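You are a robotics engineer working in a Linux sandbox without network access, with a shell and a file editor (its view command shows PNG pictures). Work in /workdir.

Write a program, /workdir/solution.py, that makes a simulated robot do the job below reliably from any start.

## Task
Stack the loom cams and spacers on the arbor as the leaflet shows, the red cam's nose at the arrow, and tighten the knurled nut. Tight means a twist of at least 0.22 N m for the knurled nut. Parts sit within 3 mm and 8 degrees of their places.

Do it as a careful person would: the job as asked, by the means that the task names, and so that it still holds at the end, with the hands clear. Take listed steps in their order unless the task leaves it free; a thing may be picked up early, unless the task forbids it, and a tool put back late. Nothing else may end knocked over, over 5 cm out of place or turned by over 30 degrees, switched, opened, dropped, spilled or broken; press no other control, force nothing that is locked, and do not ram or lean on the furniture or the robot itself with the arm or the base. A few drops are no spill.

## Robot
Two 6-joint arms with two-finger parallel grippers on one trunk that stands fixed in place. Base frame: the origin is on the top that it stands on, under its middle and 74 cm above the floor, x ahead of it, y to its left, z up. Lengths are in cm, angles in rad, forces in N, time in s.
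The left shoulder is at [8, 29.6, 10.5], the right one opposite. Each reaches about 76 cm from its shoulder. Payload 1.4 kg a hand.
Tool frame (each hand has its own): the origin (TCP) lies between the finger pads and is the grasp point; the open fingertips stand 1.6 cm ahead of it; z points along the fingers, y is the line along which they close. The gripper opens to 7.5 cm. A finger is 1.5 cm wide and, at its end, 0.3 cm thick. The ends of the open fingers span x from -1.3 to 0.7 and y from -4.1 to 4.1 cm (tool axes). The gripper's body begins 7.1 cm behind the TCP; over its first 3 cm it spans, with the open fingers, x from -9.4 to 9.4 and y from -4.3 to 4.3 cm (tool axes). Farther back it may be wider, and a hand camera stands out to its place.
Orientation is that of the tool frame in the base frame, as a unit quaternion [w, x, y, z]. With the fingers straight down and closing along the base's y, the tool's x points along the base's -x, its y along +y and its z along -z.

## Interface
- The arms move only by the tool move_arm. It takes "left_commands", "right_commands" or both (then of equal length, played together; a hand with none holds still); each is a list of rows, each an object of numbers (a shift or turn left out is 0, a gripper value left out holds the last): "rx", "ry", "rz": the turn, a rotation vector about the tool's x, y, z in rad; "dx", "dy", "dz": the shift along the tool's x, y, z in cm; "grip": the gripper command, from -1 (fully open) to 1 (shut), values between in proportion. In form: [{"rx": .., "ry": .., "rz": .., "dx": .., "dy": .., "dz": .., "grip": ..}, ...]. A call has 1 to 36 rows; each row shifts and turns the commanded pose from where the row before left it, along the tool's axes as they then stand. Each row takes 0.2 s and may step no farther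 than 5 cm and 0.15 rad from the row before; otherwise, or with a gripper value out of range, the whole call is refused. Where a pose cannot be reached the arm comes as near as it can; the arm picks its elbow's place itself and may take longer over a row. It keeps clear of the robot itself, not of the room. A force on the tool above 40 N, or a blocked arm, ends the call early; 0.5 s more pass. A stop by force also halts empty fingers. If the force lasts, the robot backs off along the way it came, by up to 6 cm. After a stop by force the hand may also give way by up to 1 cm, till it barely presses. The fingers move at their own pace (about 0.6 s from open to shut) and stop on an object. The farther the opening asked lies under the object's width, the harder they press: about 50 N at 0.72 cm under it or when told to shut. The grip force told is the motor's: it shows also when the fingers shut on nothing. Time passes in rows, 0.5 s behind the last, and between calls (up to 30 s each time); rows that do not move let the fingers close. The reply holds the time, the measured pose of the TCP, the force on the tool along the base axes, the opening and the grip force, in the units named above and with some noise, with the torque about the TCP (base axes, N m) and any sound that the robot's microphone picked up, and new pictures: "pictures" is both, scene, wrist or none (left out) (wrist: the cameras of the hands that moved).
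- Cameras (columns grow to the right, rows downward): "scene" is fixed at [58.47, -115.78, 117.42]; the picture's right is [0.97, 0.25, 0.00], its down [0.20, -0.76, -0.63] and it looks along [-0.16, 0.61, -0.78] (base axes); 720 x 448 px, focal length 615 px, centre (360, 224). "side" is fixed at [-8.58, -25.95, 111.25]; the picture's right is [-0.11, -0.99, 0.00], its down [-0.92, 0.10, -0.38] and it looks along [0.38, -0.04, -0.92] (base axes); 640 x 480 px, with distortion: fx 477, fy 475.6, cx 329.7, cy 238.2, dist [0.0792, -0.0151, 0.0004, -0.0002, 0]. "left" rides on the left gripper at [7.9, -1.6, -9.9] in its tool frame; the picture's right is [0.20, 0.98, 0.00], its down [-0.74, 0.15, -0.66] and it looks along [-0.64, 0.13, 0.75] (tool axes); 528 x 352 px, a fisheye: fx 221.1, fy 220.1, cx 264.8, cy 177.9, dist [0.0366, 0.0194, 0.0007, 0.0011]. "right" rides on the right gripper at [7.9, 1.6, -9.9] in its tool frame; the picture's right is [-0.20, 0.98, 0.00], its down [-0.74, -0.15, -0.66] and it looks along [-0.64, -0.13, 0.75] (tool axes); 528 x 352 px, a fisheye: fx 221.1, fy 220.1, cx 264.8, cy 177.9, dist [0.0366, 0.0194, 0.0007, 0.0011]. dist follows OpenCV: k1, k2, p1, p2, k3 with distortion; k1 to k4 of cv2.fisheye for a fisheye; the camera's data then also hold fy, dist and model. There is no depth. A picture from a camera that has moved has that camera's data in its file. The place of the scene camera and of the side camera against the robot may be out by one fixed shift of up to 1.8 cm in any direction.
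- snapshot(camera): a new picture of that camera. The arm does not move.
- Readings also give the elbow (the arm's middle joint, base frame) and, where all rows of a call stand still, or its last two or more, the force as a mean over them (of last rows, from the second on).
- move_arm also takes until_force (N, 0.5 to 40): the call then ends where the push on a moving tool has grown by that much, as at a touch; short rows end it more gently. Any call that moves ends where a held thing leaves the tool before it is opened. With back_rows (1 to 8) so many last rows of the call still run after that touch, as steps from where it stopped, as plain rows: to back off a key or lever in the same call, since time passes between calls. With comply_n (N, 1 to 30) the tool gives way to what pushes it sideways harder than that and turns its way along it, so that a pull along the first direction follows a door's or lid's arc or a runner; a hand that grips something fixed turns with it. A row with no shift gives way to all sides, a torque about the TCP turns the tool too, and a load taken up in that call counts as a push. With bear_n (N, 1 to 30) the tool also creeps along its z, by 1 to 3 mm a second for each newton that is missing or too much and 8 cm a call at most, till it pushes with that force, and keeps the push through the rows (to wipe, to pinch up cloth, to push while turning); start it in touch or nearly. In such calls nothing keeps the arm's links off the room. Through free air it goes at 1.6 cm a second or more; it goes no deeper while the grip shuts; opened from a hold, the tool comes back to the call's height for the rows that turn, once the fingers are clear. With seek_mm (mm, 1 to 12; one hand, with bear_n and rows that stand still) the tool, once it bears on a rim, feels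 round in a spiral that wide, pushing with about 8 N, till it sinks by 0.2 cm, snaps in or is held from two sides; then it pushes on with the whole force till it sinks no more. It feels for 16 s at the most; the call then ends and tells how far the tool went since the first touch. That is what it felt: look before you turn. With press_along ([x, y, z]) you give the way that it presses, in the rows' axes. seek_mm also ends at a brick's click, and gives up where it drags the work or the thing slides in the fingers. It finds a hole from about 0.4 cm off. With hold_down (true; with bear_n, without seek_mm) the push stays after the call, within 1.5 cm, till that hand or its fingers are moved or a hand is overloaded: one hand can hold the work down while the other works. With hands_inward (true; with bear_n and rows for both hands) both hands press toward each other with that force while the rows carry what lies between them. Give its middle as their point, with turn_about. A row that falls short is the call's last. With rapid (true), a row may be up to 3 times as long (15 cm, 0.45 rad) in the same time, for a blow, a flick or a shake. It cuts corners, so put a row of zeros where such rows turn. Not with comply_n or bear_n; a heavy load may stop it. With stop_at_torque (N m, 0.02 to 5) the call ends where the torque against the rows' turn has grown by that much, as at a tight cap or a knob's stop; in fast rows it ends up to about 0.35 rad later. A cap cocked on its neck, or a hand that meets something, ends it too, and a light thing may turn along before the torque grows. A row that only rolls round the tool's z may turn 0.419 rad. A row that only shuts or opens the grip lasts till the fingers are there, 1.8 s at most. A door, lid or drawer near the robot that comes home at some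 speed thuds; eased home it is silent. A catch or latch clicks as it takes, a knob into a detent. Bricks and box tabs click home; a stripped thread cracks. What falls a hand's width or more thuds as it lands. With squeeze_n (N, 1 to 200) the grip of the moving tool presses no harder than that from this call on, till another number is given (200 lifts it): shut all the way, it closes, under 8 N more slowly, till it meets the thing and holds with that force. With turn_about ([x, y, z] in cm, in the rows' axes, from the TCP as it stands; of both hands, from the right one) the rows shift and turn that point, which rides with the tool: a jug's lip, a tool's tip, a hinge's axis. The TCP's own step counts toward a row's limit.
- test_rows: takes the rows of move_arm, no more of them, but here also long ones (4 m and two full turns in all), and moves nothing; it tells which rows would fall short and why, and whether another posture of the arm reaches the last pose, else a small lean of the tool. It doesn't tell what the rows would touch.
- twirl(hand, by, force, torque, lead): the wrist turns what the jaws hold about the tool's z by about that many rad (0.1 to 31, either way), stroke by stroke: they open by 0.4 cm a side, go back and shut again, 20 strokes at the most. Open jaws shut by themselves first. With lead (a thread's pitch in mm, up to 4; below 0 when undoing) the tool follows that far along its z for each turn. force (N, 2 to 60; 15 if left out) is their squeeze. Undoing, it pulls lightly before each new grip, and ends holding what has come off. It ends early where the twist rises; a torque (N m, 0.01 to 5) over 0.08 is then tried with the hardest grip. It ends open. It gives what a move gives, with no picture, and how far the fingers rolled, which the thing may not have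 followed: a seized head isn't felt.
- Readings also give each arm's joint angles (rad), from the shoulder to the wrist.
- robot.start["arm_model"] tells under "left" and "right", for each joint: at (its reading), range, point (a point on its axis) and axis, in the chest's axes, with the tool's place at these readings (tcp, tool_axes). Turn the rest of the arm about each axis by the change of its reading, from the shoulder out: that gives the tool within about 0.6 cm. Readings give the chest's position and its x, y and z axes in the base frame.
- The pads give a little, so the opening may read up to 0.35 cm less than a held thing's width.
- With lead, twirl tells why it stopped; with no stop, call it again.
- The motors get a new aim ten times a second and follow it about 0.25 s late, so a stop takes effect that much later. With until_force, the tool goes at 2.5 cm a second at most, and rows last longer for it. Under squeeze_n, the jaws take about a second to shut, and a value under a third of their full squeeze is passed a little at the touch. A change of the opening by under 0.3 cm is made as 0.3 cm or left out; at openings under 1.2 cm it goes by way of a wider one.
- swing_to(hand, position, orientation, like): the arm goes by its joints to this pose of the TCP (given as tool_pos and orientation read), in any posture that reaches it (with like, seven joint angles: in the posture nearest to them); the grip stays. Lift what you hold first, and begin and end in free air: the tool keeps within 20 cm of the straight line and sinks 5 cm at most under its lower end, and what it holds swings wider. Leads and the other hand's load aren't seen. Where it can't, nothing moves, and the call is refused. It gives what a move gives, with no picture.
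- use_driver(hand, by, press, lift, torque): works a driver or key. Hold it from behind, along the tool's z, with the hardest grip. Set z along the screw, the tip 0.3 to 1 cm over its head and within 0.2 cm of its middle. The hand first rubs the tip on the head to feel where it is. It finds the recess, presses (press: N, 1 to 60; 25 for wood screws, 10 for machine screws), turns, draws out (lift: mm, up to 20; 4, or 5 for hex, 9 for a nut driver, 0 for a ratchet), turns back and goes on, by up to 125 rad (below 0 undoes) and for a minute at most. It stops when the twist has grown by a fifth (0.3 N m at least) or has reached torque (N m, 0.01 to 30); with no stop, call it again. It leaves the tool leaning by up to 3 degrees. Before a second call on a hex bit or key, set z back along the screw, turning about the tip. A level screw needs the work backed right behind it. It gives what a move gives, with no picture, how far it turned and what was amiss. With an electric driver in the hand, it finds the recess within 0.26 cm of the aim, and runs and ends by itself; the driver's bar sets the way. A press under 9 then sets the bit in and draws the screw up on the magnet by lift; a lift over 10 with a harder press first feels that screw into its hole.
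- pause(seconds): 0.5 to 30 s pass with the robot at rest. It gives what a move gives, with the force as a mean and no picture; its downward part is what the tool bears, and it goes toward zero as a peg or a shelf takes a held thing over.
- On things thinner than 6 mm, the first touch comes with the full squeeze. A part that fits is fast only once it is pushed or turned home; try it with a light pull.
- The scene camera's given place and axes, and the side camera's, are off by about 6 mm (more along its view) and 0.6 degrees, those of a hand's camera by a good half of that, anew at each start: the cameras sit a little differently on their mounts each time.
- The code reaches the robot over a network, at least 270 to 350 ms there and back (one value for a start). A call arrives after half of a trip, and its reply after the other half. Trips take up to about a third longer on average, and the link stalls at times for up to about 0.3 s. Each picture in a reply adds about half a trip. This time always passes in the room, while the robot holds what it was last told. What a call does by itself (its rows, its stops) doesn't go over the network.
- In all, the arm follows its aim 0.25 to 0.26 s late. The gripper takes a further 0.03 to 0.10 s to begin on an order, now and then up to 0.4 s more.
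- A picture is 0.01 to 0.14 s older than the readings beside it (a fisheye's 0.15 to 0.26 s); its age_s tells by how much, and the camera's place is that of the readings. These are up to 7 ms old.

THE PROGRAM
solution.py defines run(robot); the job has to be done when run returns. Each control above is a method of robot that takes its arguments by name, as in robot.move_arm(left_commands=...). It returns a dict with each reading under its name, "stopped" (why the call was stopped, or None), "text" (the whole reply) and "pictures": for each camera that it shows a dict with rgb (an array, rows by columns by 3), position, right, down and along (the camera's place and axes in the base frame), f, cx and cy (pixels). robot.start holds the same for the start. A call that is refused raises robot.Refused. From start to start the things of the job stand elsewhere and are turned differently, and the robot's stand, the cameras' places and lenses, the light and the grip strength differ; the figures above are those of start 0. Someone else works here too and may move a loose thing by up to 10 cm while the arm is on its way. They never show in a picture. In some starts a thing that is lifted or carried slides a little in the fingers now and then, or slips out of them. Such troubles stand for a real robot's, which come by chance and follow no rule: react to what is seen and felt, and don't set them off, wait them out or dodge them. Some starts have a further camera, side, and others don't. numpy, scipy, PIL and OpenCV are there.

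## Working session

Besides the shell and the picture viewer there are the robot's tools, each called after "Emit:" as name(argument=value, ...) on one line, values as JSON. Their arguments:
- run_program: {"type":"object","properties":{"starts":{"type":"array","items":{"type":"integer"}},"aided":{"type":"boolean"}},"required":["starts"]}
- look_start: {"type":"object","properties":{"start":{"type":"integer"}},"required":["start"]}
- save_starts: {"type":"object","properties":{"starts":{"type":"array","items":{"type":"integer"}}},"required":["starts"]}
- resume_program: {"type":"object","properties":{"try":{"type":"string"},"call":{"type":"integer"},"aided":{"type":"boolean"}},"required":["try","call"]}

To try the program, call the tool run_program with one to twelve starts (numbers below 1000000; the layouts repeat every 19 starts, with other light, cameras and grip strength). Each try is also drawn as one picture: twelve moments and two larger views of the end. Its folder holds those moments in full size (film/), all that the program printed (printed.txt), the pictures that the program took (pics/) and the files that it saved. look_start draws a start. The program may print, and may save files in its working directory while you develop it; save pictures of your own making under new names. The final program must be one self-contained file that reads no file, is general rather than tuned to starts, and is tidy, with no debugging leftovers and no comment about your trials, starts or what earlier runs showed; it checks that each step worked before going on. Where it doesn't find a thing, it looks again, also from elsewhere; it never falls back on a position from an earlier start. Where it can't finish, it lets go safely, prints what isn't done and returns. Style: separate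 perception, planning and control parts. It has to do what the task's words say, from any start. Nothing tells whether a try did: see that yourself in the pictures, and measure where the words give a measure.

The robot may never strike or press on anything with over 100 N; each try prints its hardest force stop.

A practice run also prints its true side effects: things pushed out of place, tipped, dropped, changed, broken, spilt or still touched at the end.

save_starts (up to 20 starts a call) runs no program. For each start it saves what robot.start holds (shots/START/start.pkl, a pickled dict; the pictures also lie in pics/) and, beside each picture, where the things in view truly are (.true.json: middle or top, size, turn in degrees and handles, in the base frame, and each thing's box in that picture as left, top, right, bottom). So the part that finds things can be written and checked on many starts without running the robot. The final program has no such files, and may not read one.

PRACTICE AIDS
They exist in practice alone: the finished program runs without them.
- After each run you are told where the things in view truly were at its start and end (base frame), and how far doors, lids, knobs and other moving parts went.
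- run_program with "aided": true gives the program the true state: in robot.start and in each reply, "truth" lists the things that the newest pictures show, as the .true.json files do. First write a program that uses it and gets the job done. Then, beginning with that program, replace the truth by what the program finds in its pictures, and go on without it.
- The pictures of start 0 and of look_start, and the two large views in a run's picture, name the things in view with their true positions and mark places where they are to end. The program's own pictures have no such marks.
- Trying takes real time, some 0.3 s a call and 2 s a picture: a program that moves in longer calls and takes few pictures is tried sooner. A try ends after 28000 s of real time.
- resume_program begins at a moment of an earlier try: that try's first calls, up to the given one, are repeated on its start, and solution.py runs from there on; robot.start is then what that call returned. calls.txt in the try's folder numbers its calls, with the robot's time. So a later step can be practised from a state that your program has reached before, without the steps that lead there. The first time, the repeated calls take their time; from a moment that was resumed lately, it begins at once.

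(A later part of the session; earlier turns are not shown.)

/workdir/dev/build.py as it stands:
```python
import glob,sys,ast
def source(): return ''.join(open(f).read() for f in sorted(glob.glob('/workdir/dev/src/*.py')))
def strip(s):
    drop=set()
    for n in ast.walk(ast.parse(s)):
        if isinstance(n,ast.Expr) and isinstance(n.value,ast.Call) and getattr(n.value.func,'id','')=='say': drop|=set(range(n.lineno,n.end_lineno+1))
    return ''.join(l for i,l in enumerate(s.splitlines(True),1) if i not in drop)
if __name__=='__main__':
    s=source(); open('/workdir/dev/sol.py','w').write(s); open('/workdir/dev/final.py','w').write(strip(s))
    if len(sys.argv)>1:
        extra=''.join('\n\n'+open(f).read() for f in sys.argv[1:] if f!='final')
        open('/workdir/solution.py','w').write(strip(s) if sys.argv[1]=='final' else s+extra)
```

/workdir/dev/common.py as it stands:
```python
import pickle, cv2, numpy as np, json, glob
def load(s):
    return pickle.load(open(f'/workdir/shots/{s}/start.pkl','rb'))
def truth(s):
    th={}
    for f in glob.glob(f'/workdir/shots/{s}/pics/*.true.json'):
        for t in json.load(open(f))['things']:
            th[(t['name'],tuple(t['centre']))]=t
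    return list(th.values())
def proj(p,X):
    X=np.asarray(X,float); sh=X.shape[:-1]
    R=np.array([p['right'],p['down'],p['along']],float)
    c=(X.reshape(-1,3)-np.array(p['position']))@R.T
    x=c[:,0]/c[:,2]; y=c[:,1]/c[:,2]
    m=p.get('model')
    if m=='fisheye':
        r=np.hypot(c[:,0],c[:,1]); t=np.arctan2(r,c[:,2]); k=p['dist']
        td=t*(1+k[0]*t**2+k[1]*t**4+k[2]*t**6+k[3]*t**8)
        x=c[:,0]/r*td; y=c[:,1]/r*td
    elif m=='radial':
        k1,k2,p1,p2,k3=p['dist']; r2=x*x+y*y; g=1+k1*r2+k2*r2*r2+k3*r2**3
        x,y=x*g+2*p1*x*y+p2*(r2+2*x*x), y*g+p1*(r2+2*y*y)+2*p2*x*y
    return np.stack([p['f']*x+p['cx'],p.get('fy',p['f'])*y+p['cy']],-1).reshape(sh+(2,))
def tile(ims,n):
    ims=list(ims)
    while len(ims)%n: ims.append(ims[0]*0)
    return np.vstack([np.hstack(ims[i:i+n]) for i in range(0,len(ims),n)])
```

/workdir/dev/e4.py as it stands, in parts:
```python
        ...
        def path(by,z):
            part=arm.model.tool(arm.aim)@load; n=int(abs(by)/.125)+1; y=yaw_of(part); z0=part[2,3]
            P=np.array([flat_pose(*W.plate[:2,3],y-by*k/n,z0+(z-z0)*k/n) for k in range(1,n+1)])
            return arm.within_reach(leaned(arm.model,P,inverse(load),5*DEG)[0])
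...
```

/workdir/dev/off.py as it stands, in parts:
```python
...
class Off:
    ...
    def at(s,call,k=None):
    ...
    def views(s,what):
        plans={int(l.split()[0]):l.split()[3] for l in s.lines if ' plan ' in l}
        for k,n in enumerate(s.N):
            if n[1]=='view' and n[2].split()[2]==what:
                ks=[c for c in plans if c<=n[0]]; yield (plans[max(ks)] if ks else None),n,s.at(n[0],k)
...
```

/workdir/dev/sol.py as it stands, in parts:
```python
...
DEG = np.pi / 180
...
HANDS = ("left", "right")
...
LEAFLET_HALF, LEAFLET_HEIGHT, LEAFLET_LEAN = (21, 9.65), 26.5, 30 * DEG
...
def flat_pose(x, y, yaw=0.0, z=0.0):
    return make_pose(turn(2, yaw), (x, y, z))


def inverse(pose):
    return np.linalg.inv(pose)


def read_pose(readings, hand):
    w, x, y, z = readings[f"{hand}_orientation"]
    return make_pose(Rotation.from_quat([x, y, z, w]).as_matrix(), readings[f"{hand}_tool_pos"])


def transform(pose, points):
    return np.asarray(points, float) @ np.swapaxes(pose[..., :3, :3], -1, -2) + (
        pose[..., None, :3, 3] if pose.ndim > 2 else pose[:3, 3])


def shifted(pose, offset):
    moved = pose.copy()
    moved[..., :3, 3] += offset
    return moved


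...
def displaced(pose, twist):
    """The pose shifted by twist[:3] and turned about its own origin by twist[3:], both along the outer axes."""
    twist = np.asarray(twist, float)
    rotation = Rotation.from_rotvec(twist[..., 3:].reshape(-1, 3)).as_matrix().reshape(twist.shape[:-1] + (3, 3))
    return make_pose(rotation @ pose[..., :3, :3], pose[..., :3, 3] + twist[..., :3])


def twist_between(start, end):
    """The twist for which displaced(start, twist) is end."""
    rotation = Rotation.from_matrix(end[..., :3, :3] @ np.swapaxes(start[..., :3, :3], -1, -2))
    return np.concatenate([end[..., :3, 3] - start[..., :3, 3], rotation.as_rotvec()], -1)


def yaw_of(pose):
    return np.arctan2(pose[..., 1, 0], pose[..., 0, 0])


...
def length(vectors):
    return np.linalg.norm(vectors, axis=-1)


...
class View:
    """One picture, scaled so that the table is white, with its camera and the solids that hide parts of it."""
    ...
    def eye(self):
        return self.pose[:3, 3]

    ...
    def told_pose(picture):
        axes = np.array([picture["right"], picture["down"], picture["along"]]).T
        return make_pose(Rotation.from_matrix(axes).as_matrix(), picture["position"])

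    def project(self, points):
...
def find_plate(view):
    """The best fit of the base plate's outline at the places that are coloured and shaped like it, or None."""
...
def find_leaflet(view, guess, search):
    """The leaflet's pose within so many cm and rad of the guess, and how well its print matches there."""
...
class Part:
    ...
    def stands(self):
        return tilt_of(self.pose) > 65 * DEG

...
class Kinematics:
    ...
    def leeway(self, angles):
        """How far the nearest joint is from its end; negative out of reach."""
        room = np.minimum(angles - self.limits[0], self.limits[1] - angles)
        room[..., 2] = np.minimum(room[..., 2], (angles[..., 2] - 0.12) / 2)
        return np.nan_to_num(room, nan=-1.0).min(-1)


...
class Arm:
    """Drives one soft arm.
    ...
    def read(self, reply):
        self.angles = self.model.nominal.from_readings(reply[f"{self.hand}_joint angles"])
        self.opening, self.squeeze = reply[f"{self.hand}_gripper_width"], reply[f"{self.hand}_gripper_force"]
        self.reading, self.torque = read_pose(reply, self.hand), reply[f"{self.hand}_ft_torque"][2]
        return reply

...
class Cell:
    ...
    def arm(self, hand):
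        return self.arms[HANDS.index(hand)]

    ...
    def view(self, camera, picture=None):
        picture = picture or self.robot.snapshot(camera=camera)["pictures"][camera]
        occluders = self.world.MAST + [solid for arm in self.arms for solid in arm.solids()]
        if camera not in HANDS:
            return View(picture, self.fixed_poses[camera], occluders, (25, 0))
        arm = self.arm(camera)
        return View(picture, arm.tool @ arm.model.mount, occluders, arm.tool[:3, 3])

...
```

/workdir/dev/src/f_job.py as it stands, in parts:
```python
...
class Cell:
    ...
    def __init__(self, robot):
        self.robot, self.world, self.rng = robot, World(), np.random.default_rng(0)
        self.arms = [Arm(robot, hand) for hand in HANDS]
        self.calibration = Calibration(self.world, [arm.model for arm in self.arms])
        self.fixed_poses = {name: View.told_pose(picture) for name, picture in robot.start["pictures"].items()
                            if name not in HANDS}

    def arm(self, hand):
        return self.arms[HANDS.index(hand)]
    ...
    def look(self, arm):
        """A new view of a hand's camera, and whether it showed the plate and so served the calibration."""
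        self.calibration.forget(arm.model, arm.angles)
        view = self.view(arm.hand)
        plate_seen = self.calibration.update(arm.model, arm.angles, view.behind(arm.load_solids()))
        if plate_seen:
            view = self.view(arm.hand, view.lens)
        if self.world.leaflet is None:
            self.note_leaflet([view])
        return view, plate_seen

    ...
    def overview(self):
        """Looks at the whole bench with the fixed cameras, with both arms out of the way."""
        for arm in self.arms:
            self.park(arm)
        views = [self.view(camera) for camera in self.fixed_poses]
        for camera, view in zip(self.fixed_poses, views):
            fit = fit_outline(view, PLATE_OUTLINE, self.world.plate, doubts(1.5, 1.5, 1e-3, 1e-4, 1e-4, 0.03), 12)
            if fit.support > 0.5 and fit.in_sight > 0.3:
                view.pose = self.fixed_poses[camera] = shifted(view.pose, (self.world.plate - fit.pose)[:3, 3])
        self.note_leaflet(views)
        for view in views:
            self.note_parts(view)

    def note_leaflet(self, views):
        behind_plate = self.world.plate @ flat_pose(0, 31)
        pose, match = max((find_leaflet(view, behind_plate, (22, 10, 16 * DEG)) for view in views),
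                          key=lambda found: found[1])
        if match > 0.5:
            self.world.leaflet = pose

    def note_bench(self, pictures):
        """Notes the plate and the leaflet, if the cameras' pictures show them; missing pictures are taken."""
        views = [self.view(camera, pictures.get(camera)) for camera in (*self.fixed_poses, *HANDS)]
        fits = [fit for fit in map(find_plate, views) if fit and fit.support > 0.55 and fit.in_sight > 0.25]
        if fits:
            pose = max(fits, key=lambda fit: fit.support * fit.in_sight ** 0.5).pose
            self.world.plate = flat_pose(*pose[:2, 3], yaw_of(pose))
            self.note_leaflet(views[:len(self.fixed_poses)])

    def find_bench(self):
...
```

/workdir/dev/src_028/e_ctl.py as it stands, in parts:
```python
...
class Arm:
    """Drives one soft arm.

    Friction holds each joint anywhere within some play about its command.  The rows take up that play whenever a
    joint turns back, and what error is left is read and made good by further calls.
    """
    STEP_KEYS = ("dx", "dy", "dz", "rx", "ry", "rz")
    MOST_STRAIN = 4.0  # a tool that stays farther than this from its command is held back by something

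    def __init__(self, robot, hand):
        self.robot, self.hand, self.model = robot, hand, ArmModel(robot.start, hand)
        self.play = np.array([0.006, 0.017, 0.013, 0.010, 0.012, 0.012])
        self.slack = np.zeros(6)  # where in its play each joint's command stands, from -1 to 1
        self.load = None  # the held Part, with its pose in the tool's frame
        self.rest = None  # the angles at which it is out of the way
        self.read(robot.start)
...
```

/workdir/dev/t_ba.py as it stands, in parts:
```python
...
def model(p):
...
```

```bash
cd /workdir/dev; export OMP_NUM_THREADS=1 OPENBLAS_NUM_THREADS=1; cat > t_leaf3.py <<'E'
from off import *
import time
TR={'029_start13':(54.6,3.5,-131),'029_start10':(55.4,18.5,-89),'029_start14':(58.9,10.2,-90),'029_start9':(60.1,4.3,-96),'028_start25':(50.5,-3.7,-138)}
for run,tr in TR.items():
    O=Off(run); first=[n[0] for n in O.N if n[1]=='state'][0]; O.at(first); out=[]; t=time.time(); cnt=0
    for j in range(1,first+90):
        n,k,r=O.log[j]
        if not r.get('pictures'): continue
        if j>=first: v=O.at(j)
        else:
            last=[r for _,_,r in O.log[:j+1] if 'left_joint angles' in r][-1]
            for a in O.J.cell.arms: a.read(last)
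            v=O.J.cell.view(*list(r['pictures'].items())[0])
        W=O.J.world; pose,m=find_leaflet(v,W.plate@flat_pose(0,31),(22,10,16*DEG)); cnt+=1
        d=transform(inverse(flat_pose(tr[0],tr[1],tr[2]*DEG)),pose[:3,3])
        out.append(f'{j}{list(r["pictures"])[0][0]}:{m:.2f}/{d[0]:.1f},{d[1]:.1f}/{yaw_of(pose)/DEG-tr[2]:.0f}')
    print(run,first,f'{(time.time()-t)/cnt:.1f}s',' '.join(out))
E
python t_leaf3.py
```

```text
029_start13 35 0.7s 3s:0.88/-3.2,3.4/0 4l:0.71/0.7,1.1/-3 5r:0.67/1.4,-0.9/0 10r:0.70/-0.4,0.6/-1 12r:0.73/0.2,1.1/-2 14r:0.75/-0.3,1.6/-1 18l:0.29/0.1,1.6/1 21l:0.66/0.6,1.1/-1 23l:0.65/0.6,1.1/-1 26s:0.88/-3.7,3.4/0 27s:0.88/-3.7,3.4/0 29r:0.62/0.6,0.1/-2 33l:0.54/0.6,0.5/-4 35l:0.25/-20.0,-2.9/-20 37l:0.25/-16.5,-8.3/-7 41l:0.43/0.2,1.1/-1 43l:0.37/0.4,1.6/-1 45l:0.35/0.3,2.1/-1 48l:0.40/0.3,1.6/1 51l:0.78/0.2,1.1/-2 54l:0.74/0.2,1.1/-1 57l:0.74/0.2,1.1/-1 60l:0.74/0.2,1.1/-1 64l:0.68/0.7,1.1/-4 68l:0.56/0.2,1.2/-1 74l:0.75/0.2,1.2/-1 77l:0.28/-14.3,-4.1/-25 80l:0.00/-24.4,-7.2/-27 82l:0.00/-24.4,-7.2/-27 84l:0.00/-24.4,-7.2/-27 87l:0.00/-24.4,-7.2/-27 89l:0.29/-9.9,-6.1/-23 91l:0.28/-10.0,-6.6/-22 95l:0.28/-10.0,-6.6/-22 97l:0.28/-10.5,-6.4/-22 102l:0.25/14.3,-10.3/10 108l:0.28/-11.3,-5.5/-21 110l:0.45/0.2,0.7/1 114l:0.59/-0.3,1.6/0 116l:0.54/-1.7,3.3/3 118l:0.50/-2.2,3.3/6 121l:0.60/-0.3,1.1/0 124l:0.35/-0.1,-0.9/5
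029_start10 35 0.7s 3r:0.72/0.8,0.7/-3 6r:0.24/1.9,-13.4/-16 9r:0.59/1.3,0.2/-2 12r:0.21/-12.7,-11.9/11 17l:0.47/1.8,1.2/-8 19l:0.57/0.8,0.7/-4 23l:0.17/13.1,-13.2/-12 25l:0.27/28.9,-11.5/6 28s:0.42/3.5,-0.1/2 31l:0.42/1.7,0.7/-6 35l:0.62/2.2,0.6/-3 37l:0.58/2.2,0.6/-2 39l:0.55/2.2,0.6/-2 42l:0.60/1.2,0.1/-2 44l:0.42/1.4,0.2/-4 50l:0.41/1.9,-1.8/-12 52l:0.45/1.4,0.2/-4 55s:0.43/2.8,-0.8/2 56s:0.42/2.8,-0.8/2 59r:0.64/-3.2,1.8/1 64l:0.52/1.3,0.2/-2 67l:0.32/0.8,-0.8/2 70l:0.33/0.9,-2.3/-6 74l:0.58/-0.6,-1.7/-0 77l:0.46/-1.6,-2.7/3 81l:0.37/-0.0,-0.7/4 84l:0.25/-5.6,-6.0/2 86l:0.21/32.6,-3.6/8 88l:0.19/-11.0,8.3/-6 91l:0.25/16.4,-6.9/-17 94l:0.68/1.2,0.3/-1 97l:0.64/1.2,0.3/-1 99l:0.65/1.2,0.3/-1 103l:0.61/1.2,0.3/-0 108l:0.41/2.2,-0.2/-6 114l:0.67/1.2,0.3/-2 119r:0.36/0.8,-1.2/4
029_start14 37 0.8s 3s:0.91/-0.0,0.9/0 4l:0.73/-0.5,0.4/1 5r:0.60/-0.5,-0.1/0 8r:0.80/-1.5,-0.2/2 10r:0.18/-20.1,-9.1/11 12r:0.25/14.3,-11.2/11 14r:0.21/-11.1,-4.0/11 19l:0.36/-1.1,-0.1/2 21l:0.58/-1.1,-0.1/2 23l:0.27/-1.5,-1.2/1 25l:0.23/7.7,-8.5/-3 28s:0.40/10.2,4.2/13 31l:0.37/0.0,-3.6/-10 37r:0.57/-0.9,0.4/-2 39r:0.54/-0.5,-1.0/-9 41r:0.55/-1.0,-1.0/-1 49r:0.62/-1.5,-0.1/1 52r:0.63/-1.5,-0.1/1 55r:0.62/-1.5,-0.1/1 58r:0.63/-1.5,-0.1/1 61r:0.63/-1.5,-0.1/1 64r:0.63/-1.5,-0.1/1 68r:0.62/-2.1,0.4/1 74r:0.56/-1.0,-0.5/1 80r:0.62/-1.6,0.4/3 82r:0.80/-1.2,-0.1/1 85s:0.40/10.7,3.9/13 86s:0.40/10.6,4.4/14 89l:0.75/-0.8,-0.1/1 92l:0.46/-1.3,0.0/3 95l:0.45/-0.3,0.4/-5 97l:0.22/-11.8,-7.8/22 99l:0.43/-2.4,-0.6/12 102l:0.43/-0.6,-2.0/-5 104l:0.35/-4.0,3.4/15 106l:0.31/-16.0,-10.9/-12 109l:0.42/-1.2,-0.5/-1 112l:0.69/-1.3,-0.5/0 115l:0.62/-1.2,-0.5/0 118l:0.62/-1.3,-0.0/1 121l:0.63/-1.3,0.0/2 124l:0.62/-1.3,-0.0/1
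029_start9 37 0.9s 3r:0.77/-1.0,0.0/2 5r:0.21/-26.7,-11.8/18 8r:0.76/-0.8,0.3/1 10r:0.59/-0.4,-0.4/0 15l:0.54/-0.4,0.1/1 17l:0.63/-0.9,0.5/1 20l:0.28/10.1,-0.4/13 22l:0.29/-0.4,-7.9/1 25s:0.51/0.8,1.3/0 26s:0.51/0.8,1.3/0 29l:0.46/-1.1,1.1/5 31l:0.39/-1.0,0.5/3 37r:0.34/-29.2,4.4/-5 40r:0.27/-13.8,-14.1/-9 42r:0.37/-15.5,-12.4/-7 44r:0.37/-16.5,-12.3/-5 47r:0.34/-16.0,-8.5/-12 50r:0.45/-0.4,0.0/-3 58r:0.45/-0.9,-0.5/3 60r:0.38/-1.4,-1.5/8 63s:0.49/-0.1,0.7/1 64s:0.49/-0.1,0.7/1 67l:0.74/-1.0,-1.3/1 70l:0.50/-1.0,-0.0/1 73l:0.64/-0.2,0.2/2 75l:0.27/-0.3,-10.0/10 80r:0.44/-0.8,-2.0/7 82r:0.42/-0.8,-1.5/5 87l:0.24/-11.0,-0.8/1 89l:0.29/-1.4,-0.5/2 93r:0.19/-8.6,-8.5/14 96r:0.49/-0.5,0.2/1 98r:0.61/1.7,-1.7/-1 105s:0.46/-0.2,-0.3/2 106s:0.46/-0.2,-0.3/2 109l:0.72/-1.8,-1.4/5 112l:0.53/-0.7,-0.7/-1 117r:0.52/-2.1,-1.1/3 120r:0.66/-1.7,-0.4/3 124r:0.60/-1.6,-1.1/2
028_start25 23 0.7s 4r:0.55/-0.6,-0.2/0 6r:0.67/-0.1,-0.2/-1 8r:0.64/-0.1,-0.2/0 12l:0.25/-29.9,-8.5/2 15l:0.71/0.4,-0.2/0 17l:0.69/0.4,-0.2/-1 20s:0.76/0.4,0.3/-1 23l:0.23/-15.0,-11.5/12 26l:0.28/-0.6,0.9/5 28l:0.26/-24.2,-9.8/10 30l:0.24/-22.6,-9.9/1 33l:0.26/-26.2,-9.6/12 35l:0.40/-0.1,-0.1/-1 38l:0.38/0.4,-1.2/-5 41l:0.36/-0.0,-0.8/-1 44l:0.35/0.4,-1.8/-5 47l:0.35/0.4,-1.8/-5 51l:0.33/-21.9,-6.2/-7 57l:0.42/0.5,-0.8/-3 59l:0.41/0.5,-0.3/-1 63l:0.00/-30.7,-14.2/-19 65l:0.00/-30.7,-14.2/-19 67l:0.00/-30.7,-14.2/-19 70l:0.00/-30.7,-14.2/-19 72l:0.22/-9.3,-5.7/3 75l:0.25/-30.2,-8.2/1 78l:0.25/-26.2,-9.5/5 83l:0.24/-4.5,-11.5/1 89l:0.22/-17.8,-5.5/-7 92l:0.23/19.0,0.9/-1 95l:0.56/-0.6,1.2/1 97l:0.51/1.0,-1.3/-2 99l:0.46/0.9,-1.8/-2 102l:0.55/0.0,0.2/-1 105l:0.70/0.5,-0.3/-0 107l:0.68/0.5,-0.3/-0 110l:0.66/0.5,-0.3/-0
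```

```bash
cd /workdir/dev; export OMP_NUM_THREADS=1 OPENBLAS_NUM_THREADS=1; cat > t_leaf4.py <<'E'
from off import *
O=Off('029_start13'); tr=flat_pose(54.6,3.5,-131*DEG)
v=O.at(35); W=O.J.world; C=O.J.cell
print('told',View.told_pose(O.log[0][2]['pictures']['scene'])[:3,3],'fixed',C.fixed_poses['scene'][:3,3],'plate',W.plate[:2,3],yaw_of(W.plate)/DEG,'leaf',W.leaflet[:2,3],yaw_of(W.leaflet)/DEG)
last=[r for _,_,r in O.log[:27] if 'left_joint angles' in r][-1]
for a in C.arms: a.read(last)
v=C.view('scene',O.log[26][2]['pictures']['scene'])
f=find_plate(v); print('plate in scene',f.pose[:2,3],f.support)
pose,m=find_leaflet(v,W.plate@flat_pose(0,31),(22,10,16*DEG)); print(pose[:2,3],m, find_leaflet(v,tr,(0.1,0.1,0.01))[0][:2,3],find_leaflet(v,tr,(0.1,0.1,0.01))[1])
im=cv2.resize(np.ascontiguousarray(v.lens['rgb'][:,:,::-1]),None,fx=2,fy=2,interpolation=cv2.INTER_CUBIC)
for P,col in ((pose,(255,0,255)),(tr,(0,200,0))):
    sheet=np.array([(x,u*np.sin(LEAFLET_LEAN)-LEAFLET_HALF[1],u*np.cos(LEAFLET_LEAN)) for x,u in ((-21,0),(21,0),(21,30.4),(-21,30.4))])
    cv2.polylines(im,[np.int32(v.project(transform(P,sheet))*2)],True,col,1)
cv2.imwrite('/tmp/a.png',im)
E
python t_leaf4.py; grep -i -m3 leaflet ../runs/029_start13/*.txt | cut -c1-300; ls ../runs/029_start13 | head -20
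```

```text
told [-37.84 -13.48  78.32] fixed [-37.84 -13.48  78.32] plate [33.27 22.41] -135.75061159760835 leaf [59.94  3.72] -130.75061159760835
plate in scene [37.85 21.3 ] 0.21296296296296297
[59.57  4.06] 0.8824035987994742 [58.83  3.89] 0.8455466254240055
calls.txt
film
film.png
log.pkl
pics
pics0.pkl
pics1.pkl
pics2.pkl
pics3.pkl
pics4.pkl
printed.txt
say.txt
solution.py
```

View /tmp/a.png

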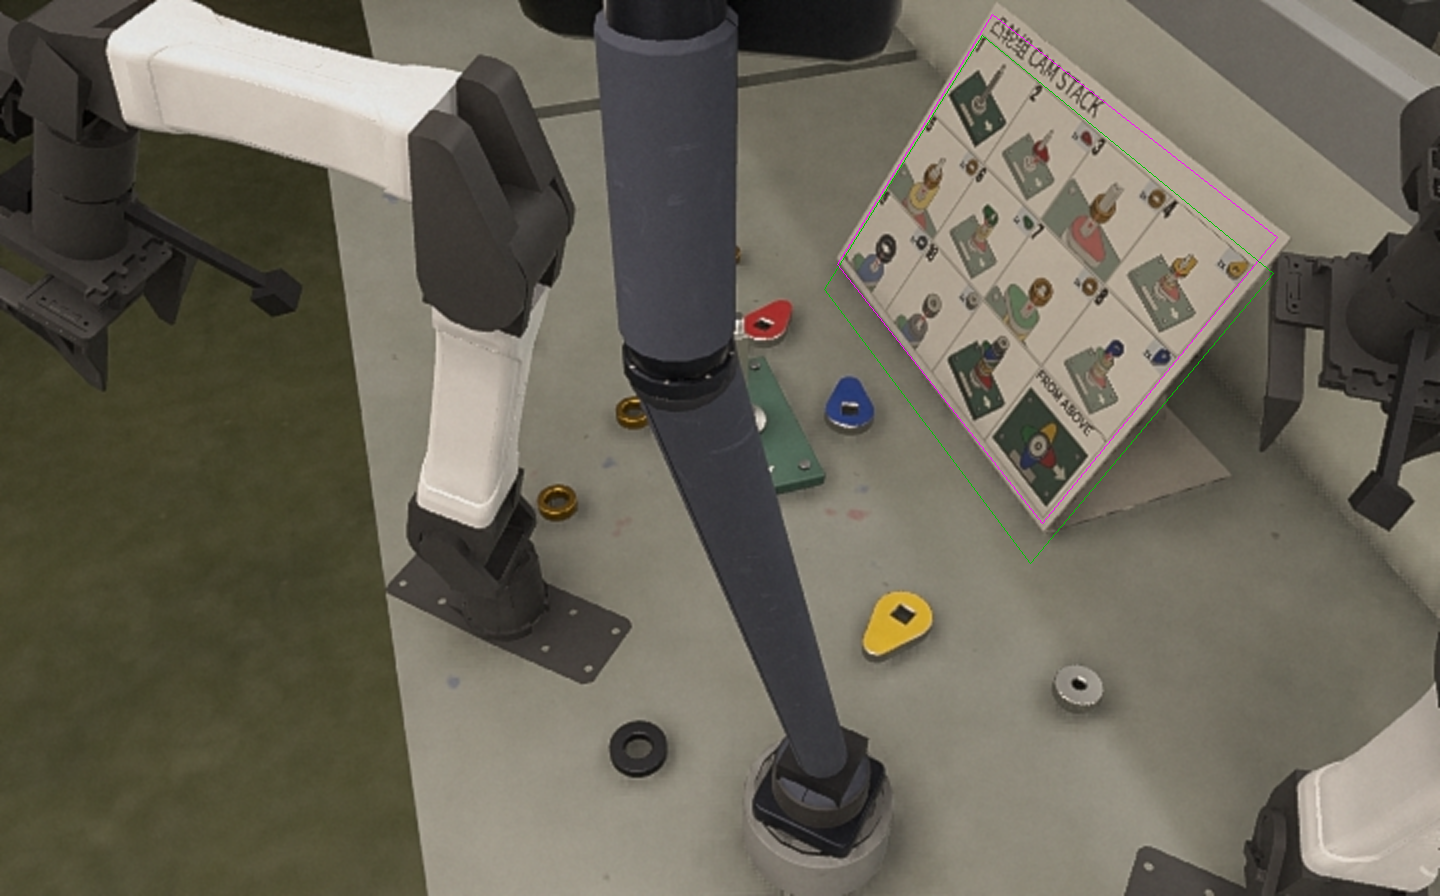

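```bash
cd /workdir/dev; cat ed.py; cp -r src src_029; python - <<'E'
import re
p='src/f_job.py'; s=open(p).read()
def sub(a,b):
    global s
    assert s.count(a)==1,a
    s=s.replace(a,b)
sub("""                            if name not in HANDS}
""","""                            if name not in HANDS}
        self.leaflet_trust = 0.0  # the best match of its print, and 1 more if that view was anchored on the plate
""")
sub("""        if self.world.leaflet is None:
            self.note_leaflet([view])
""","""        if self.leaflet_trust < 0.65 + plate_seen:
            self.note_leaflet(view, plate_seen)
""")
sub("""            if fit.support > 0.5 and fit.in_sight > 0.3:
                view.pose = self.fixed_poses[camera] = shifted(view.pose, (self.world.plate - fit.pose)[:3, 3])
        self.note_leaflet(views)
""","""            anchored = fit.support > 0.5 and fit.in_sight > 0.3
            if anchored:
                view.pose = self.fixed_poses[camera] = shifted(view.pose, (self.world.plate - fit.pose)[:3, 3])
            self.note_leaflet(view, anchored)
""")
sub("""    def note_leaflet(self, views):
        behind_plate = self.world.plate @ flat_pose(0, 31)
        pose, match = max((find_leaflet(view, behind_plate, (22, 10, 16 * DEG)) for view in views),
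                          key=lambda found: found[1])
        if match > 0.5:
            self.world.leaflet = pose
""","""    def note_leaflet(self, view, anchored):
        \"\"\"Notes where the leaflet stands.  A view that is not anchored on the plate may be out by some cm.\"\"\"
        pose, match = find_leaflet(view, self.world.plate @ flat_pose(0, 31), (22, 10, 16 * DEG))
        if match > 0.5 and match + anchored > self.leaflet_trust:
            self.world.leaflet, self.leaflet_trust = pose, match + anchored
""")
sub("""            self.note_leaflet(views[:len(self.fixed_poses)])
""","""            for view in views[:len(self.fixed_poses)]:
                self.note_leaflet(view, anchored=False)
""")
open(p,'w').write(s)
E
python build.py; grep -n "" ../runs/029_start14/say.txt | sed -n 1,22p | cut -c1-220; sed -n 38,50p ../runs/029_start14/calls.txt | cut -c1-260; cat e9.py
```

```text
def sub(f,old,new,n=1):
    f='/workdir/dev/src/'+f; s=open(f).read(); assert s.count(old)>=1,(f,old); open(f,'w').write(s.replace(old,new) if n==0 else s.replace(old,new,n))
def cut(f,a,b,new):
    f='/workdir/dev/src/'+f; s=open(f).read(); i=s.index(a); j=s.index(b,i) if b else len(s); open(f,'w').write(s[:i]+new+s[j:])
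1:37 t133 sight red cam 1.00 1.00 [ 0.08  0.09  0.17  0.55 -0.26  0.03] -0.09
2:39 t136 sight red cam 1.00 1.00 [-0.2   0.14  0.1   0.18 -0.13  0.19] 0.01
3:39 t136 miss 1.80 [-0.01  0.2   0.09]
4:41 t138 sight red cam 1.00 1.00 [-0.07 -0.06 -0.    0.04 -0.18  0.08] 0.01
5:41 t138 miss 0 [-0.15 -0.13  0.07]
6:42 t141 grip 4.51 51.70
7:44 t146 TROUBLE in sabotage the right arm is held back by something
8:49 t159 load 1.00 True [ 0.07  0.05  0.01 -0.35  4.04 -0.22] [ 0.06 -0.33 17.31  1.02  5.74 -0.11]
9:52 t163 load 1.00 True [ 0.01  0.03  0.   -0.92  4.14 -0.2 ] [ 0.19  0.24 14.24 -0.51 -0.3  -0.26]
10:52 t163 centre 14.45 [-0.25  0.18  0.21  0.31 -0.5   0.26] lean 0.59
11:55 t166 load 1.00 True [ 0.02  0.02 -0.   -0.94  4.   -0.08] [-0.12 -0.06 14.44  0.07 -0.03  0.32]
12:55 t166 centre 14.45 [ 0.06 -0.12  0.01  0.02  0.07 -0.32] lean 0.07
13:58 t169 load 1.00 True [ 0.02  0.02 -0.   -0.87  4.05 -0.08] [-0.01  0.13 14.44  0.14  0.01 -0.02]
14:58 t169 centre 14.45 [-0.13 -0.01  0.01 -0.01  0.14  0.02] lean 0.14
15:61 t172 load 1.00 True [ 0.01  0.02  0.   -0.93  4.1  -0.04] [ 0.13 -0.03 14.31 -0.1  -0.12 -0.02]
16:61 t172 centre 14.45 [ 0.03  0.14  0.14  0.12 -0.09  0.02] lean 0.15
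17:64 t175 load 1.00 True [ 0.01  0.02 -0.   -0.97  4.1  -0.1 ] [-0.03  0.11 14.88  0.27  0.44 -0.15]
18:64 t175 centre 14.45 [-0.1  -0.03 -0.43 -0.45  0.26  0.15] lean 0.52
19:65 t177 down 13.20 0 0.18
20:68 t180 load 0.95 True [-0.    0.03  0.01 -1.01  4.32 -0.24] [ 0.03  0.09 12.5  -0.16  0.09 -0.33]
21:68 t180 centre 12.60 [-0.09  0.03  0.1  -0.09 -0.17  0.33] lean 0.19
22:69 t182 down 11.10 0 0.07
38 136.0 s move_arm
39 136.3 s snapshot
40 138.4 s move_arm
41 138.7 s snapshot
42 141.4 s move_arm
43 144.0 s move_arm
44 146.2 s move_arm
45 147.5 s move_arm
46 149.3 s move_arm
47 157.4 s move_arm
48 159.1 s move_arm
49 159.3 s snapshot
50 161.6 s move_arm
real_run=run; real_init=Job.__init__; real_step=Job.do_step
def init(s,robot):
    global JOB,RNG
    real_init(s,robot); JOB=s; RNG=np.random.default_rng(int(abs(robot.start['left_tool_pos'][0])*1000))
Job.__init__=init
def truth(tag):
    W=JOB.world; T=[r for _,_,r in REC.log if r.get('truth')][-1]['truth']; say('TRUTH',tag,[(t['name'][:6],t['centre'],t['yaw'],t['tilt']) for t in T if 'leaf' not in t['name'] and 3<t.get('tilt',0)<170])
def flip(J):
    H=J.handler; part=J.cell.find(J.kind); P=J.planner(part)
    if J.kind.is_cam: P.pitches=np.where(abs(abs(P.yaws-np.pi)-16*DEG)<.01,P.pitches,0)
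    c,g,spot=P.plan_upending(part.pose)
    if not np.isfinite(c): return say('no flip')
    arm=H.take(part,g); part=H.set_down(arm,spot); J.cell.look(arm); truth('flip')
    part.pose=flat_pose(*part.pose[:2,3]+RNG.normal(0,2,2)); part.certainty=SURE if J.kind is not SPACER else 1
    J.world.fallen.add(J.kind); say('SABOTAGE flip',J.kind.name)
def do_step(J):
    try:
        if J.step in (0,2,4,5,6,7,8): flip(J)
    except Trouble as e: say('TROUBLE in sabotage',e); J.recover(); J.world.fallen.add(J.kind)
    real_step(J)
Job.do_step=do_step
def run(robot):
    robot.start['pictures'].pop('side',None)
    R=Recorder(robot)
    try: real_run(R)
    except Exception: print(traceback.format_exc()[-600:])
    print('calls',len(R.log)); R.save()
```

```bash
cd /workdir/dev; export OMP_NUM_THREADS=1 OPENBLAS_NUM_THREADS=1; python - <<'E'
from off import *
O=Off('029_start14'); O.at(41); C=O.J.cell; a=C.arm('right'); cmd=read_pose(O.log[0][2],'right')
for j in range(1,50):
    n,k,r=O.log[j]
    if n!='move_arm' or 'right_commands' not in k: continue
    for row in k['right_commands']: cmd=cmd@displaced(np.eye(4),[row.get(x,0) for x in Arm.STEP_KEYS])
    a.read(r); s=twist_between(cmd,a.reading)
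    if j>30: print(j,len(k['right_commands']),'strain',s[:3],s[3:]/DEG,'pos',a.reading[:3,3],'F',r['right_force'],'ang',a.angles,'lee',a.model.nominal.leeway(a.angles).round(2),r['stopped'])
print(O.log[43][2]['text'])
print(a.model.nominal.limits)
E
```

```text
32 2 strain [-0.08 -0.09 -0.08] [-0.62  0.96  0.39] pos [ 29.3  -38.63  21.76] F [0.7, -0.2, 1.0] ang [-0.36 -0.26  1.45  1.52 -0.01 -0.  ] lee 0.26 None
35 36 strain [-0.52 -0.69 -0.21] [-0.92  0.67  0.72] pos [40.69  7.44 20.36] F [-3.2, -3.1, -2.8] ang [0.86 0.36 1.03 0.91 0.14 0.08] lee 0.46 None
36 17 strain [-0.1   0.16  1.65] [ 0.75 -1.55  0.64] pos [31.07 19.22  6.29] F [0.1, 0.1, 2.4] ang [1.12 0.67 1.05 0.74 0.11 0.16] lee 0.47 None
38 6 strain [-0.02  0.02  1.61] [ 0.82 -0.44  0.85] pos [30.92 19.4   3.34] F [-0.6, 0.6, 1.2] ang [1.13 0.7  1.1  0.65 0.12 0.17] lee 0.49 None
40 4 strain [0.15 0.15 1.56] [ 1.16 -0.32 -0.7 ] pos [30.98 19.73  1.56] F [0.4, 0.8, 1.7] ang [1.13 0.73 1.13 0.59 0.12 0.17] lee 0.51 None
42 2 strain [0.15 0.22 1.54] [ 1.34 -0.27 -0.49] pos [30.98 19.8   1.54] F [-0.2, -0.3, 1.6] ang [1.13 0.73 1.13 0.59 0.12 0.17] lee 0.51 None
43 9 strain [-0.59 -1.02 -3.95] [-4.22  2.59 -0.23] pos [30.46 18.99  3.1 ] F [0.8, -0.4, -4.1] ang [1.13 0.73 1.04 0.75 0.11 0.17] lee 0.46 None
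44 7 strain [-0.14 -0.26 -0.69] [-0.94  0.52 -0.11] pos [30.41 18.88  3.  ] F [0.5, 1.1, -1.7] ang [1.13 0.73 1.04 0.75 0.11 0.17] lee 0.46 None
45 2 strain [-0.2  -0.43 -1.56] [-1.56  0.81 -0.11] pos [30.42 18.87  3.02] F [-0.3, -0.5, -2.6] ang [1.13 0.73 1.04 0.75 0.11 0.17] lee 0.46 None
46 5 strain [-0.4  -0.92 -3.67] [-4.25  2.04 -0.12] pos [30.17 18.27  4.34] F [-0.4, -0.2, -4.2] ang [1.13 0.73 0.97 0.87 0.11 0.17] lee 0.43 None
47 36 strain [ 0.04 -0.08  0.63] [-0.36 -1.15 -1.35] pos [27.26  8.6  20.15] F [0.0, -0.3, 0.0] ang [ 0.93  0.31  1.02  1.27 -0.53 -0.7 ] lee 0.45 None
48 4 strain [-0.05 -0.    0.49] [-0.37 -1.26 -0.85] pos [27.14  7.61 18.81] F [0.1, -0.5, -1.0] ang [ 0.91  0.31  1.05  1.3  -0.57 -0.76] lee 0.47 None
t: 144.0
left_tool_pos: [14.41, 53.53, 21.92]
left_orientation: [0.18, -0.564, 0.796, 0.126]
left_force: [0.4, -0.1, -0.7]
left_ft_torque: [0.0, -0.02, 0.03]
left_gripper_width: 7.5
left_gripper_force: 0.0
left_joint angles: [-1.229, -0.257, 0.0, 1.682, 1.274, 1.569, 0.005]
left_elbow: [4.4, 25.62, 35.99]
right_tool_pos: [30.46, 18.99, 3.1]
right_orientation: [0.275, -0.424, 0.851, 0.142]
right_force: [0.8, -0.4, -4.1]
right_ft_torque: [0.07, 0.01, 0.04]
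right_gripper_width: 4.51
right_gripper_force: 52.0
right_joint angles: [1.127, 0.73, 0.0, 1.283, 0.51, 1.682, 0.168]
right_elbow: [14.4, -12.31, 30.2]
right joints allow a turn about the tool's z of: [1.92, -2.269]
chest position: [-0.01, 0.0, 10.51]
chest axes: [[1.0, 0.0, 0.0], [0.0, 1.0, 0.0], [0.0, 0.0, 1.0]]
[[-2.58 -1.54 -0.21 -1.3  -1.54 -2.06]
 [ 1.9   2.06  2.81  1.78  1.54  2.06]]
```

```bash
cd /workdir/dev; export OMP_NUM_THREADS=1 OPENBLAS_NUM_THREADS=1; cat vw.py | head -30; cat > t_strain.py <<'E'
from off import *
import os
for d in sorted(glob.glob('/workdir/runs/02[5-9]_*')):
    if not os.path.exists(d+'/log.pkl'): continue
    try: L=pickle.load(open(d+'/log.pkl','rb'))
    except Exception as e: print(d,e); continue
    log=L[0] if isinstance(L,tuple) else L['log'] if isinstance(L,dict) else L
    out={}
    for h in HANDS:
        cmd=read_pose(log[0][2],h); S=[]
        for j,(n,k,r) in enumerate(log):
            if n!='move_arm' or h+'_commands' not in k or 'stopped' not in r: continue
            for row in k[h+'_commands']: cmd=cmd@displaced(np.eye(4),[row.get(x,0) for x in Arm.STEP_KEYS])
            if r['stopped'] or 'out of reach' in r['text']: cmd=read_pose(r,h)
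            if len(k[h+'_commands'])<36: S.append((round(length(twist_between(cmd,read_pose(r,h))[:3]),1),j,round(length(np.array(r[h+'_force'])),0)))
        out[h[0]]=[tuple(map(float,s)) for s in sorted(S)[::-1][:3]]
    print(d[-11:],out)
E
python t_strain.py
```

```text
"""python dev/vw.py RUN idx... : overlays of noted views"""
import sys,pickle,glob,cv2,numpy as np
sys.path.insert(0,'/workdir/dev'); from common import tile
def loadlog(run):
    f=(glob.glob(f'/workdir/runs/{run}/log.pkl')+glob.glob(f'/workdir/runs/{run}*/log.pkl'))[0]; log,N=pickle.load(open(f,'rb'))
    P=[x for i in range(len(glob.glob(f[:-7]+'pics*.pkl'))) for x in pickle.load(open(f[:-7]+f'pics{i}.pkl','rb'))]
    for _,_,r in log:
        for p in (r.get('pictures') or {}).values():
            if isinstance(p['rgb'],int): p['rgb']=P[p['rgb']]
            if isinstance(p['rgb'],bytes): p['rgb']=cv2.imdecode(np.frombuffer(p['rgb'],np.uint8),1)
    return log,N
def draw(log,n,crop,scale):
    i,_,line,pose,pts,_=n; j=i
    while not log[j][2].get('pictures'): j-=1
    im=list(log[j][2]['pictures'].values())[0]['rgb'][:,:,::-1]; im=cv2.resize(im,None,fx=scale,fy=scale,interpolation=cv2.INTER_CUBIC)
    for P,s in pts:
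        for u,ok in zip(P,s):
            x,y=np.round((u+.5)*scale-.5).astype(int)
            if ok and 0<=x<im.shape[1]-1 and 0<=y<im.shape[0]-1: im[y:y+1+(scale>2),x:x+2]=(255,0,255)
    if crop: im=cv2.getRectSubPix(im,(int(2*crop*scale),)*2,tuple(map(float,pts[0][0].mean(0)*scale)))
    cv2.putText(im,line[:40],(3,14),0,.45,(0,0,255)); return im
if __name__=='__main__':
    a=sys.argv[1:]; crop=0; scale=1.5; cols=2
    if a[0]=='-c': crop=int(a[1]); scale=150/crop; cols=5; a=a[2:]
    ims=[]
    for x in a:
        if '_' in x: log,N=loadlog(x); continue
        ims+=[draw(log,n,crop,scale) for n in N if n[1]=='view' and (n[0]==int(x) if x.isdigit() else x in n[2])]
    cv2.imwrite('/workdir/v/a.png',tile(ims[:30],cols)); print(len(ims))
028_start10 {'l': [(1.8, 171.0, 2.0), (1.6, 174.0, 1.0), (1.6, 39.0, 4.0)], 'r': [(2.5, 125.0, 4.0), (2.3, 145.0, 4.0), (2.3, 124.0, 4.0)]}
028_start13 {'l': [(1.2, 1.0, 2.0), (0.4, 2.0, 3.0)], 'r': [(0.9, 3.0, 3.0), (0.0, 4.0, 1.0)]}
028_start14 {'l': [(1.6, 247.0, 5.0), (1.5, 44.0, 4.0), (1.5, 30.0, 3.0)], 'r': [(1.7, 170.0, 2.0), (1.4, 13.0, 3.0), (1.3, 171.0, 2.0)]}
028_start25 {'l': [(2.0, 235.0, 5.0), (1.9, 272.0, 3.0), (1.8, 32.0, 5.0)], 'r': [(1.6, 7.0, 5.0), (1.4, 5.0, 5.0), (1.1, 3.0, 7.0)]}
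/028_start9 {'l': [(3.3, 252.0, 2.0), (3.0, 287.0, 1.0), (2.9, 237.0, 4.0)], 'r': [(1.8, 2.0, 1.0), (1.7, 124.0, 4.0), (1.5, 228.0, 1.0)]}
029_start10 {'l': [(2.5, 169.0, 6.0), (2.0, 162.0, 2.0), (1.7, 131.0, 2.0)], 'r': [(1.3, 280.0, 3.0), (1.1, 288.0, 4.0), (1.1, 8.0, 1.0)]}
029_start13 {'l': [(2.7, 350.0, 3.0), (2.5, 422.0, 5.0), (2.3, 359.0, 1.0)], 'r': [(2.5, 465.0, 3.0), (2.4, 477.0, 3.0), (2.3, 476.0, 3.0)]}
029_start14 {'l': [(2.4, 715.0, 3.0), (2.4, 478.0, 4.0), (2.2, 528.0, 3.0)], 'r': [(4.1, 43.0, 4.0), (3.8, 46.0, 4.0), (2.4, 67.0, 4.0)]}
/029_start9 {'l': [(3.6, 223.0, 5.0), (3.0, 233.0, 2.0), (2.6, 501.0, 5.0)], 'r': [(2.6, 570.0, 4.0), (2.5, 569.0, 4.0), (2.0, 577.0, 2.0)]}
```

```bash
cd /workdir/dev; python - <<'E'
from ed import *
sub('e_ctl.py','MOST_STRAIN = 4.0','MOST_STRAIN = 5.5')
E
cd ..; python dev/build.py dev/rec.py dev/e3.py; python dev/lint.py; cat dev/e3.py dev/rec.py
```

```text
once: ['__add__']
undefined: {'refusal', 'trouble'}
2036 lines; 0 long []
real_run=run; real_init=Job.__init__
def init(s,robot):
    global JOB
    real_init(s,robot); JOB=s
Job.__init__=init
def run(robot):
    R=Recorder(robot)
    try: real_run(R)
    except Exception: print(traceback.format_exc()[-600:])
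    print('calls',len(R.log)); R.save()
import pickle, time, traceback, os
np.set_printoptions(precision=2, suppress=True, linewidth=200)
REC=None
class Recorder:
    def __init__(s, robot):
        global REC
        s.robot=robot; s.start=robot.start; s.Refused=robot.Refused; s.log=[('start',{},robot.start)]; s.notes=[]; s.lines=[]; REC=s
    def __getattr__(s, name):
        def call(**k):
            r=getattr(s.robot,name)(**k); s.log.append((name,k,r))
            if r.get('stopped') or 'sound' in r.get('text','').lower() or 'heard' in r.get('text','').lower(): say('CALL',name,r.get('stopped'),[l for l in r['text'].split('\n') if 'sound' in l.lower() or 'heard' in l.lower()])
            return r
        return call
    def note(s,*a): s.notes.append((len(s.log)-1,*a))
    def save(s):
        P=[]
        for _,_,r in s.log:
            for p in (r.get('pictures') or {}).values():
                if not isinstance(p['rgb'],int): P.append(cv2.imencode('.png',p['rgb'])[1].tobytes()); p['rgb']=len(P)-1
        for i in range(0,len(P),50): pickle.dump(P[i:i+50],open(f'pics{i//50}.pkl','wb'))
        pickle.dump((s.log,s.notes),open('log.pkl','wb')); open('say.txt','w').write('\n'.join(s.lines)+'\n')
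def say(*a,view=None,show=()):
    if REC is None: return
    t=[r.get('t') for _,_,r in REC.log[-3:] if r.get('t') is not None]
    line=f"{len(REC.log)-1} t{t[-1] if t else 0:.0f} "+' '.join(f'{x:.2f}' if isinstance(x,(float,np.floating)) else str(np.r_[x[:3],x[3:]/DEG]) if isinstance(x,np.ndarray) and x.shape==(6,) else str(x) for x in a); REC.lines.append(line)
    if JOB is not None and JOB.world.plate is not None: REC.note('state',get_state(JOB))
    if view is not None:
        pts=[]
        for O,pose in show:
            P=transform(pose,O.seen_from(transform(inverse(pose),view.eye))); pts.append((view.project(P),view.sees(P)))
        REC.note('view',line,view.pose.copy(),pts,[p for _,p in show])
JOB=None
def get_state(J):
    W=J.world; pp=lambda p:None if p is None else ((*KINDS,UPTURNED_NUT).index(p.kind),p.pose.copy(),p.certainty,p.seen_closely)
    return dict(plate=W.plate,leaflet=W.leaflet,parts=[pp(p) for p in W.parts],stack=[KINDS.index(k) for k in W.stack],cov=J.cell.calibration.covariance.copy(),fixed=dict(J.cell.fixed_poses),
        arms=[dict(errors=a.model.errors.copy(),mount=a.model.mount,play=a.play,slack=a.slack,aim=a.aim,rest=a.rest,load=pp(a.load)) for a in J.cell.arms])
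def restore(R,run,call):
    import glob
    log,N=pickle.load(open(glob.glob(f'/workdir/runs/{run}*/log.pkl')[0],'rb')); now=R.robot.start; st=log[0][2]
    for p in st['pictures'].values(): p['rgb']=cv2.imdecode(np.frombuffer(p['rgb'],np.uint8),1)
    R.start=st; R.log[0]=('start',{},st); J=Job(R); S=[n for n in N if n[1]=='state' and n[0]<=call][-1][2]; W=J.world; pp=lambda p:None if p is None else Part((*KINDS,UPTURNED_NUT)[p[0]],*p[1:])
    W.plate,W.leaflet,W.parts,W.stack=S['plate'],S['leaflet'],[pp(p) for p in S['parts']],[KINDS[k] for k in S['stack']]; J.cell.calibration.covariance=S['cov']; J.cell.fixed_poses=S['fixed']
    last=[r for _,_,r in log[:call+1] if 'left_joint angles' in r][-1]
    for a,s in zip(J.cell.arms,S['arms']):
        a.model.errors,a.model.mount,a.play,a.slack,a.aim,a.rest,a.load=s['errors'],s['mount'],s['play'],s['slack'],s['aim'],s['rest'],pp(s['load']); a.read(last)
    global JOB; JOB=J
    return J
```

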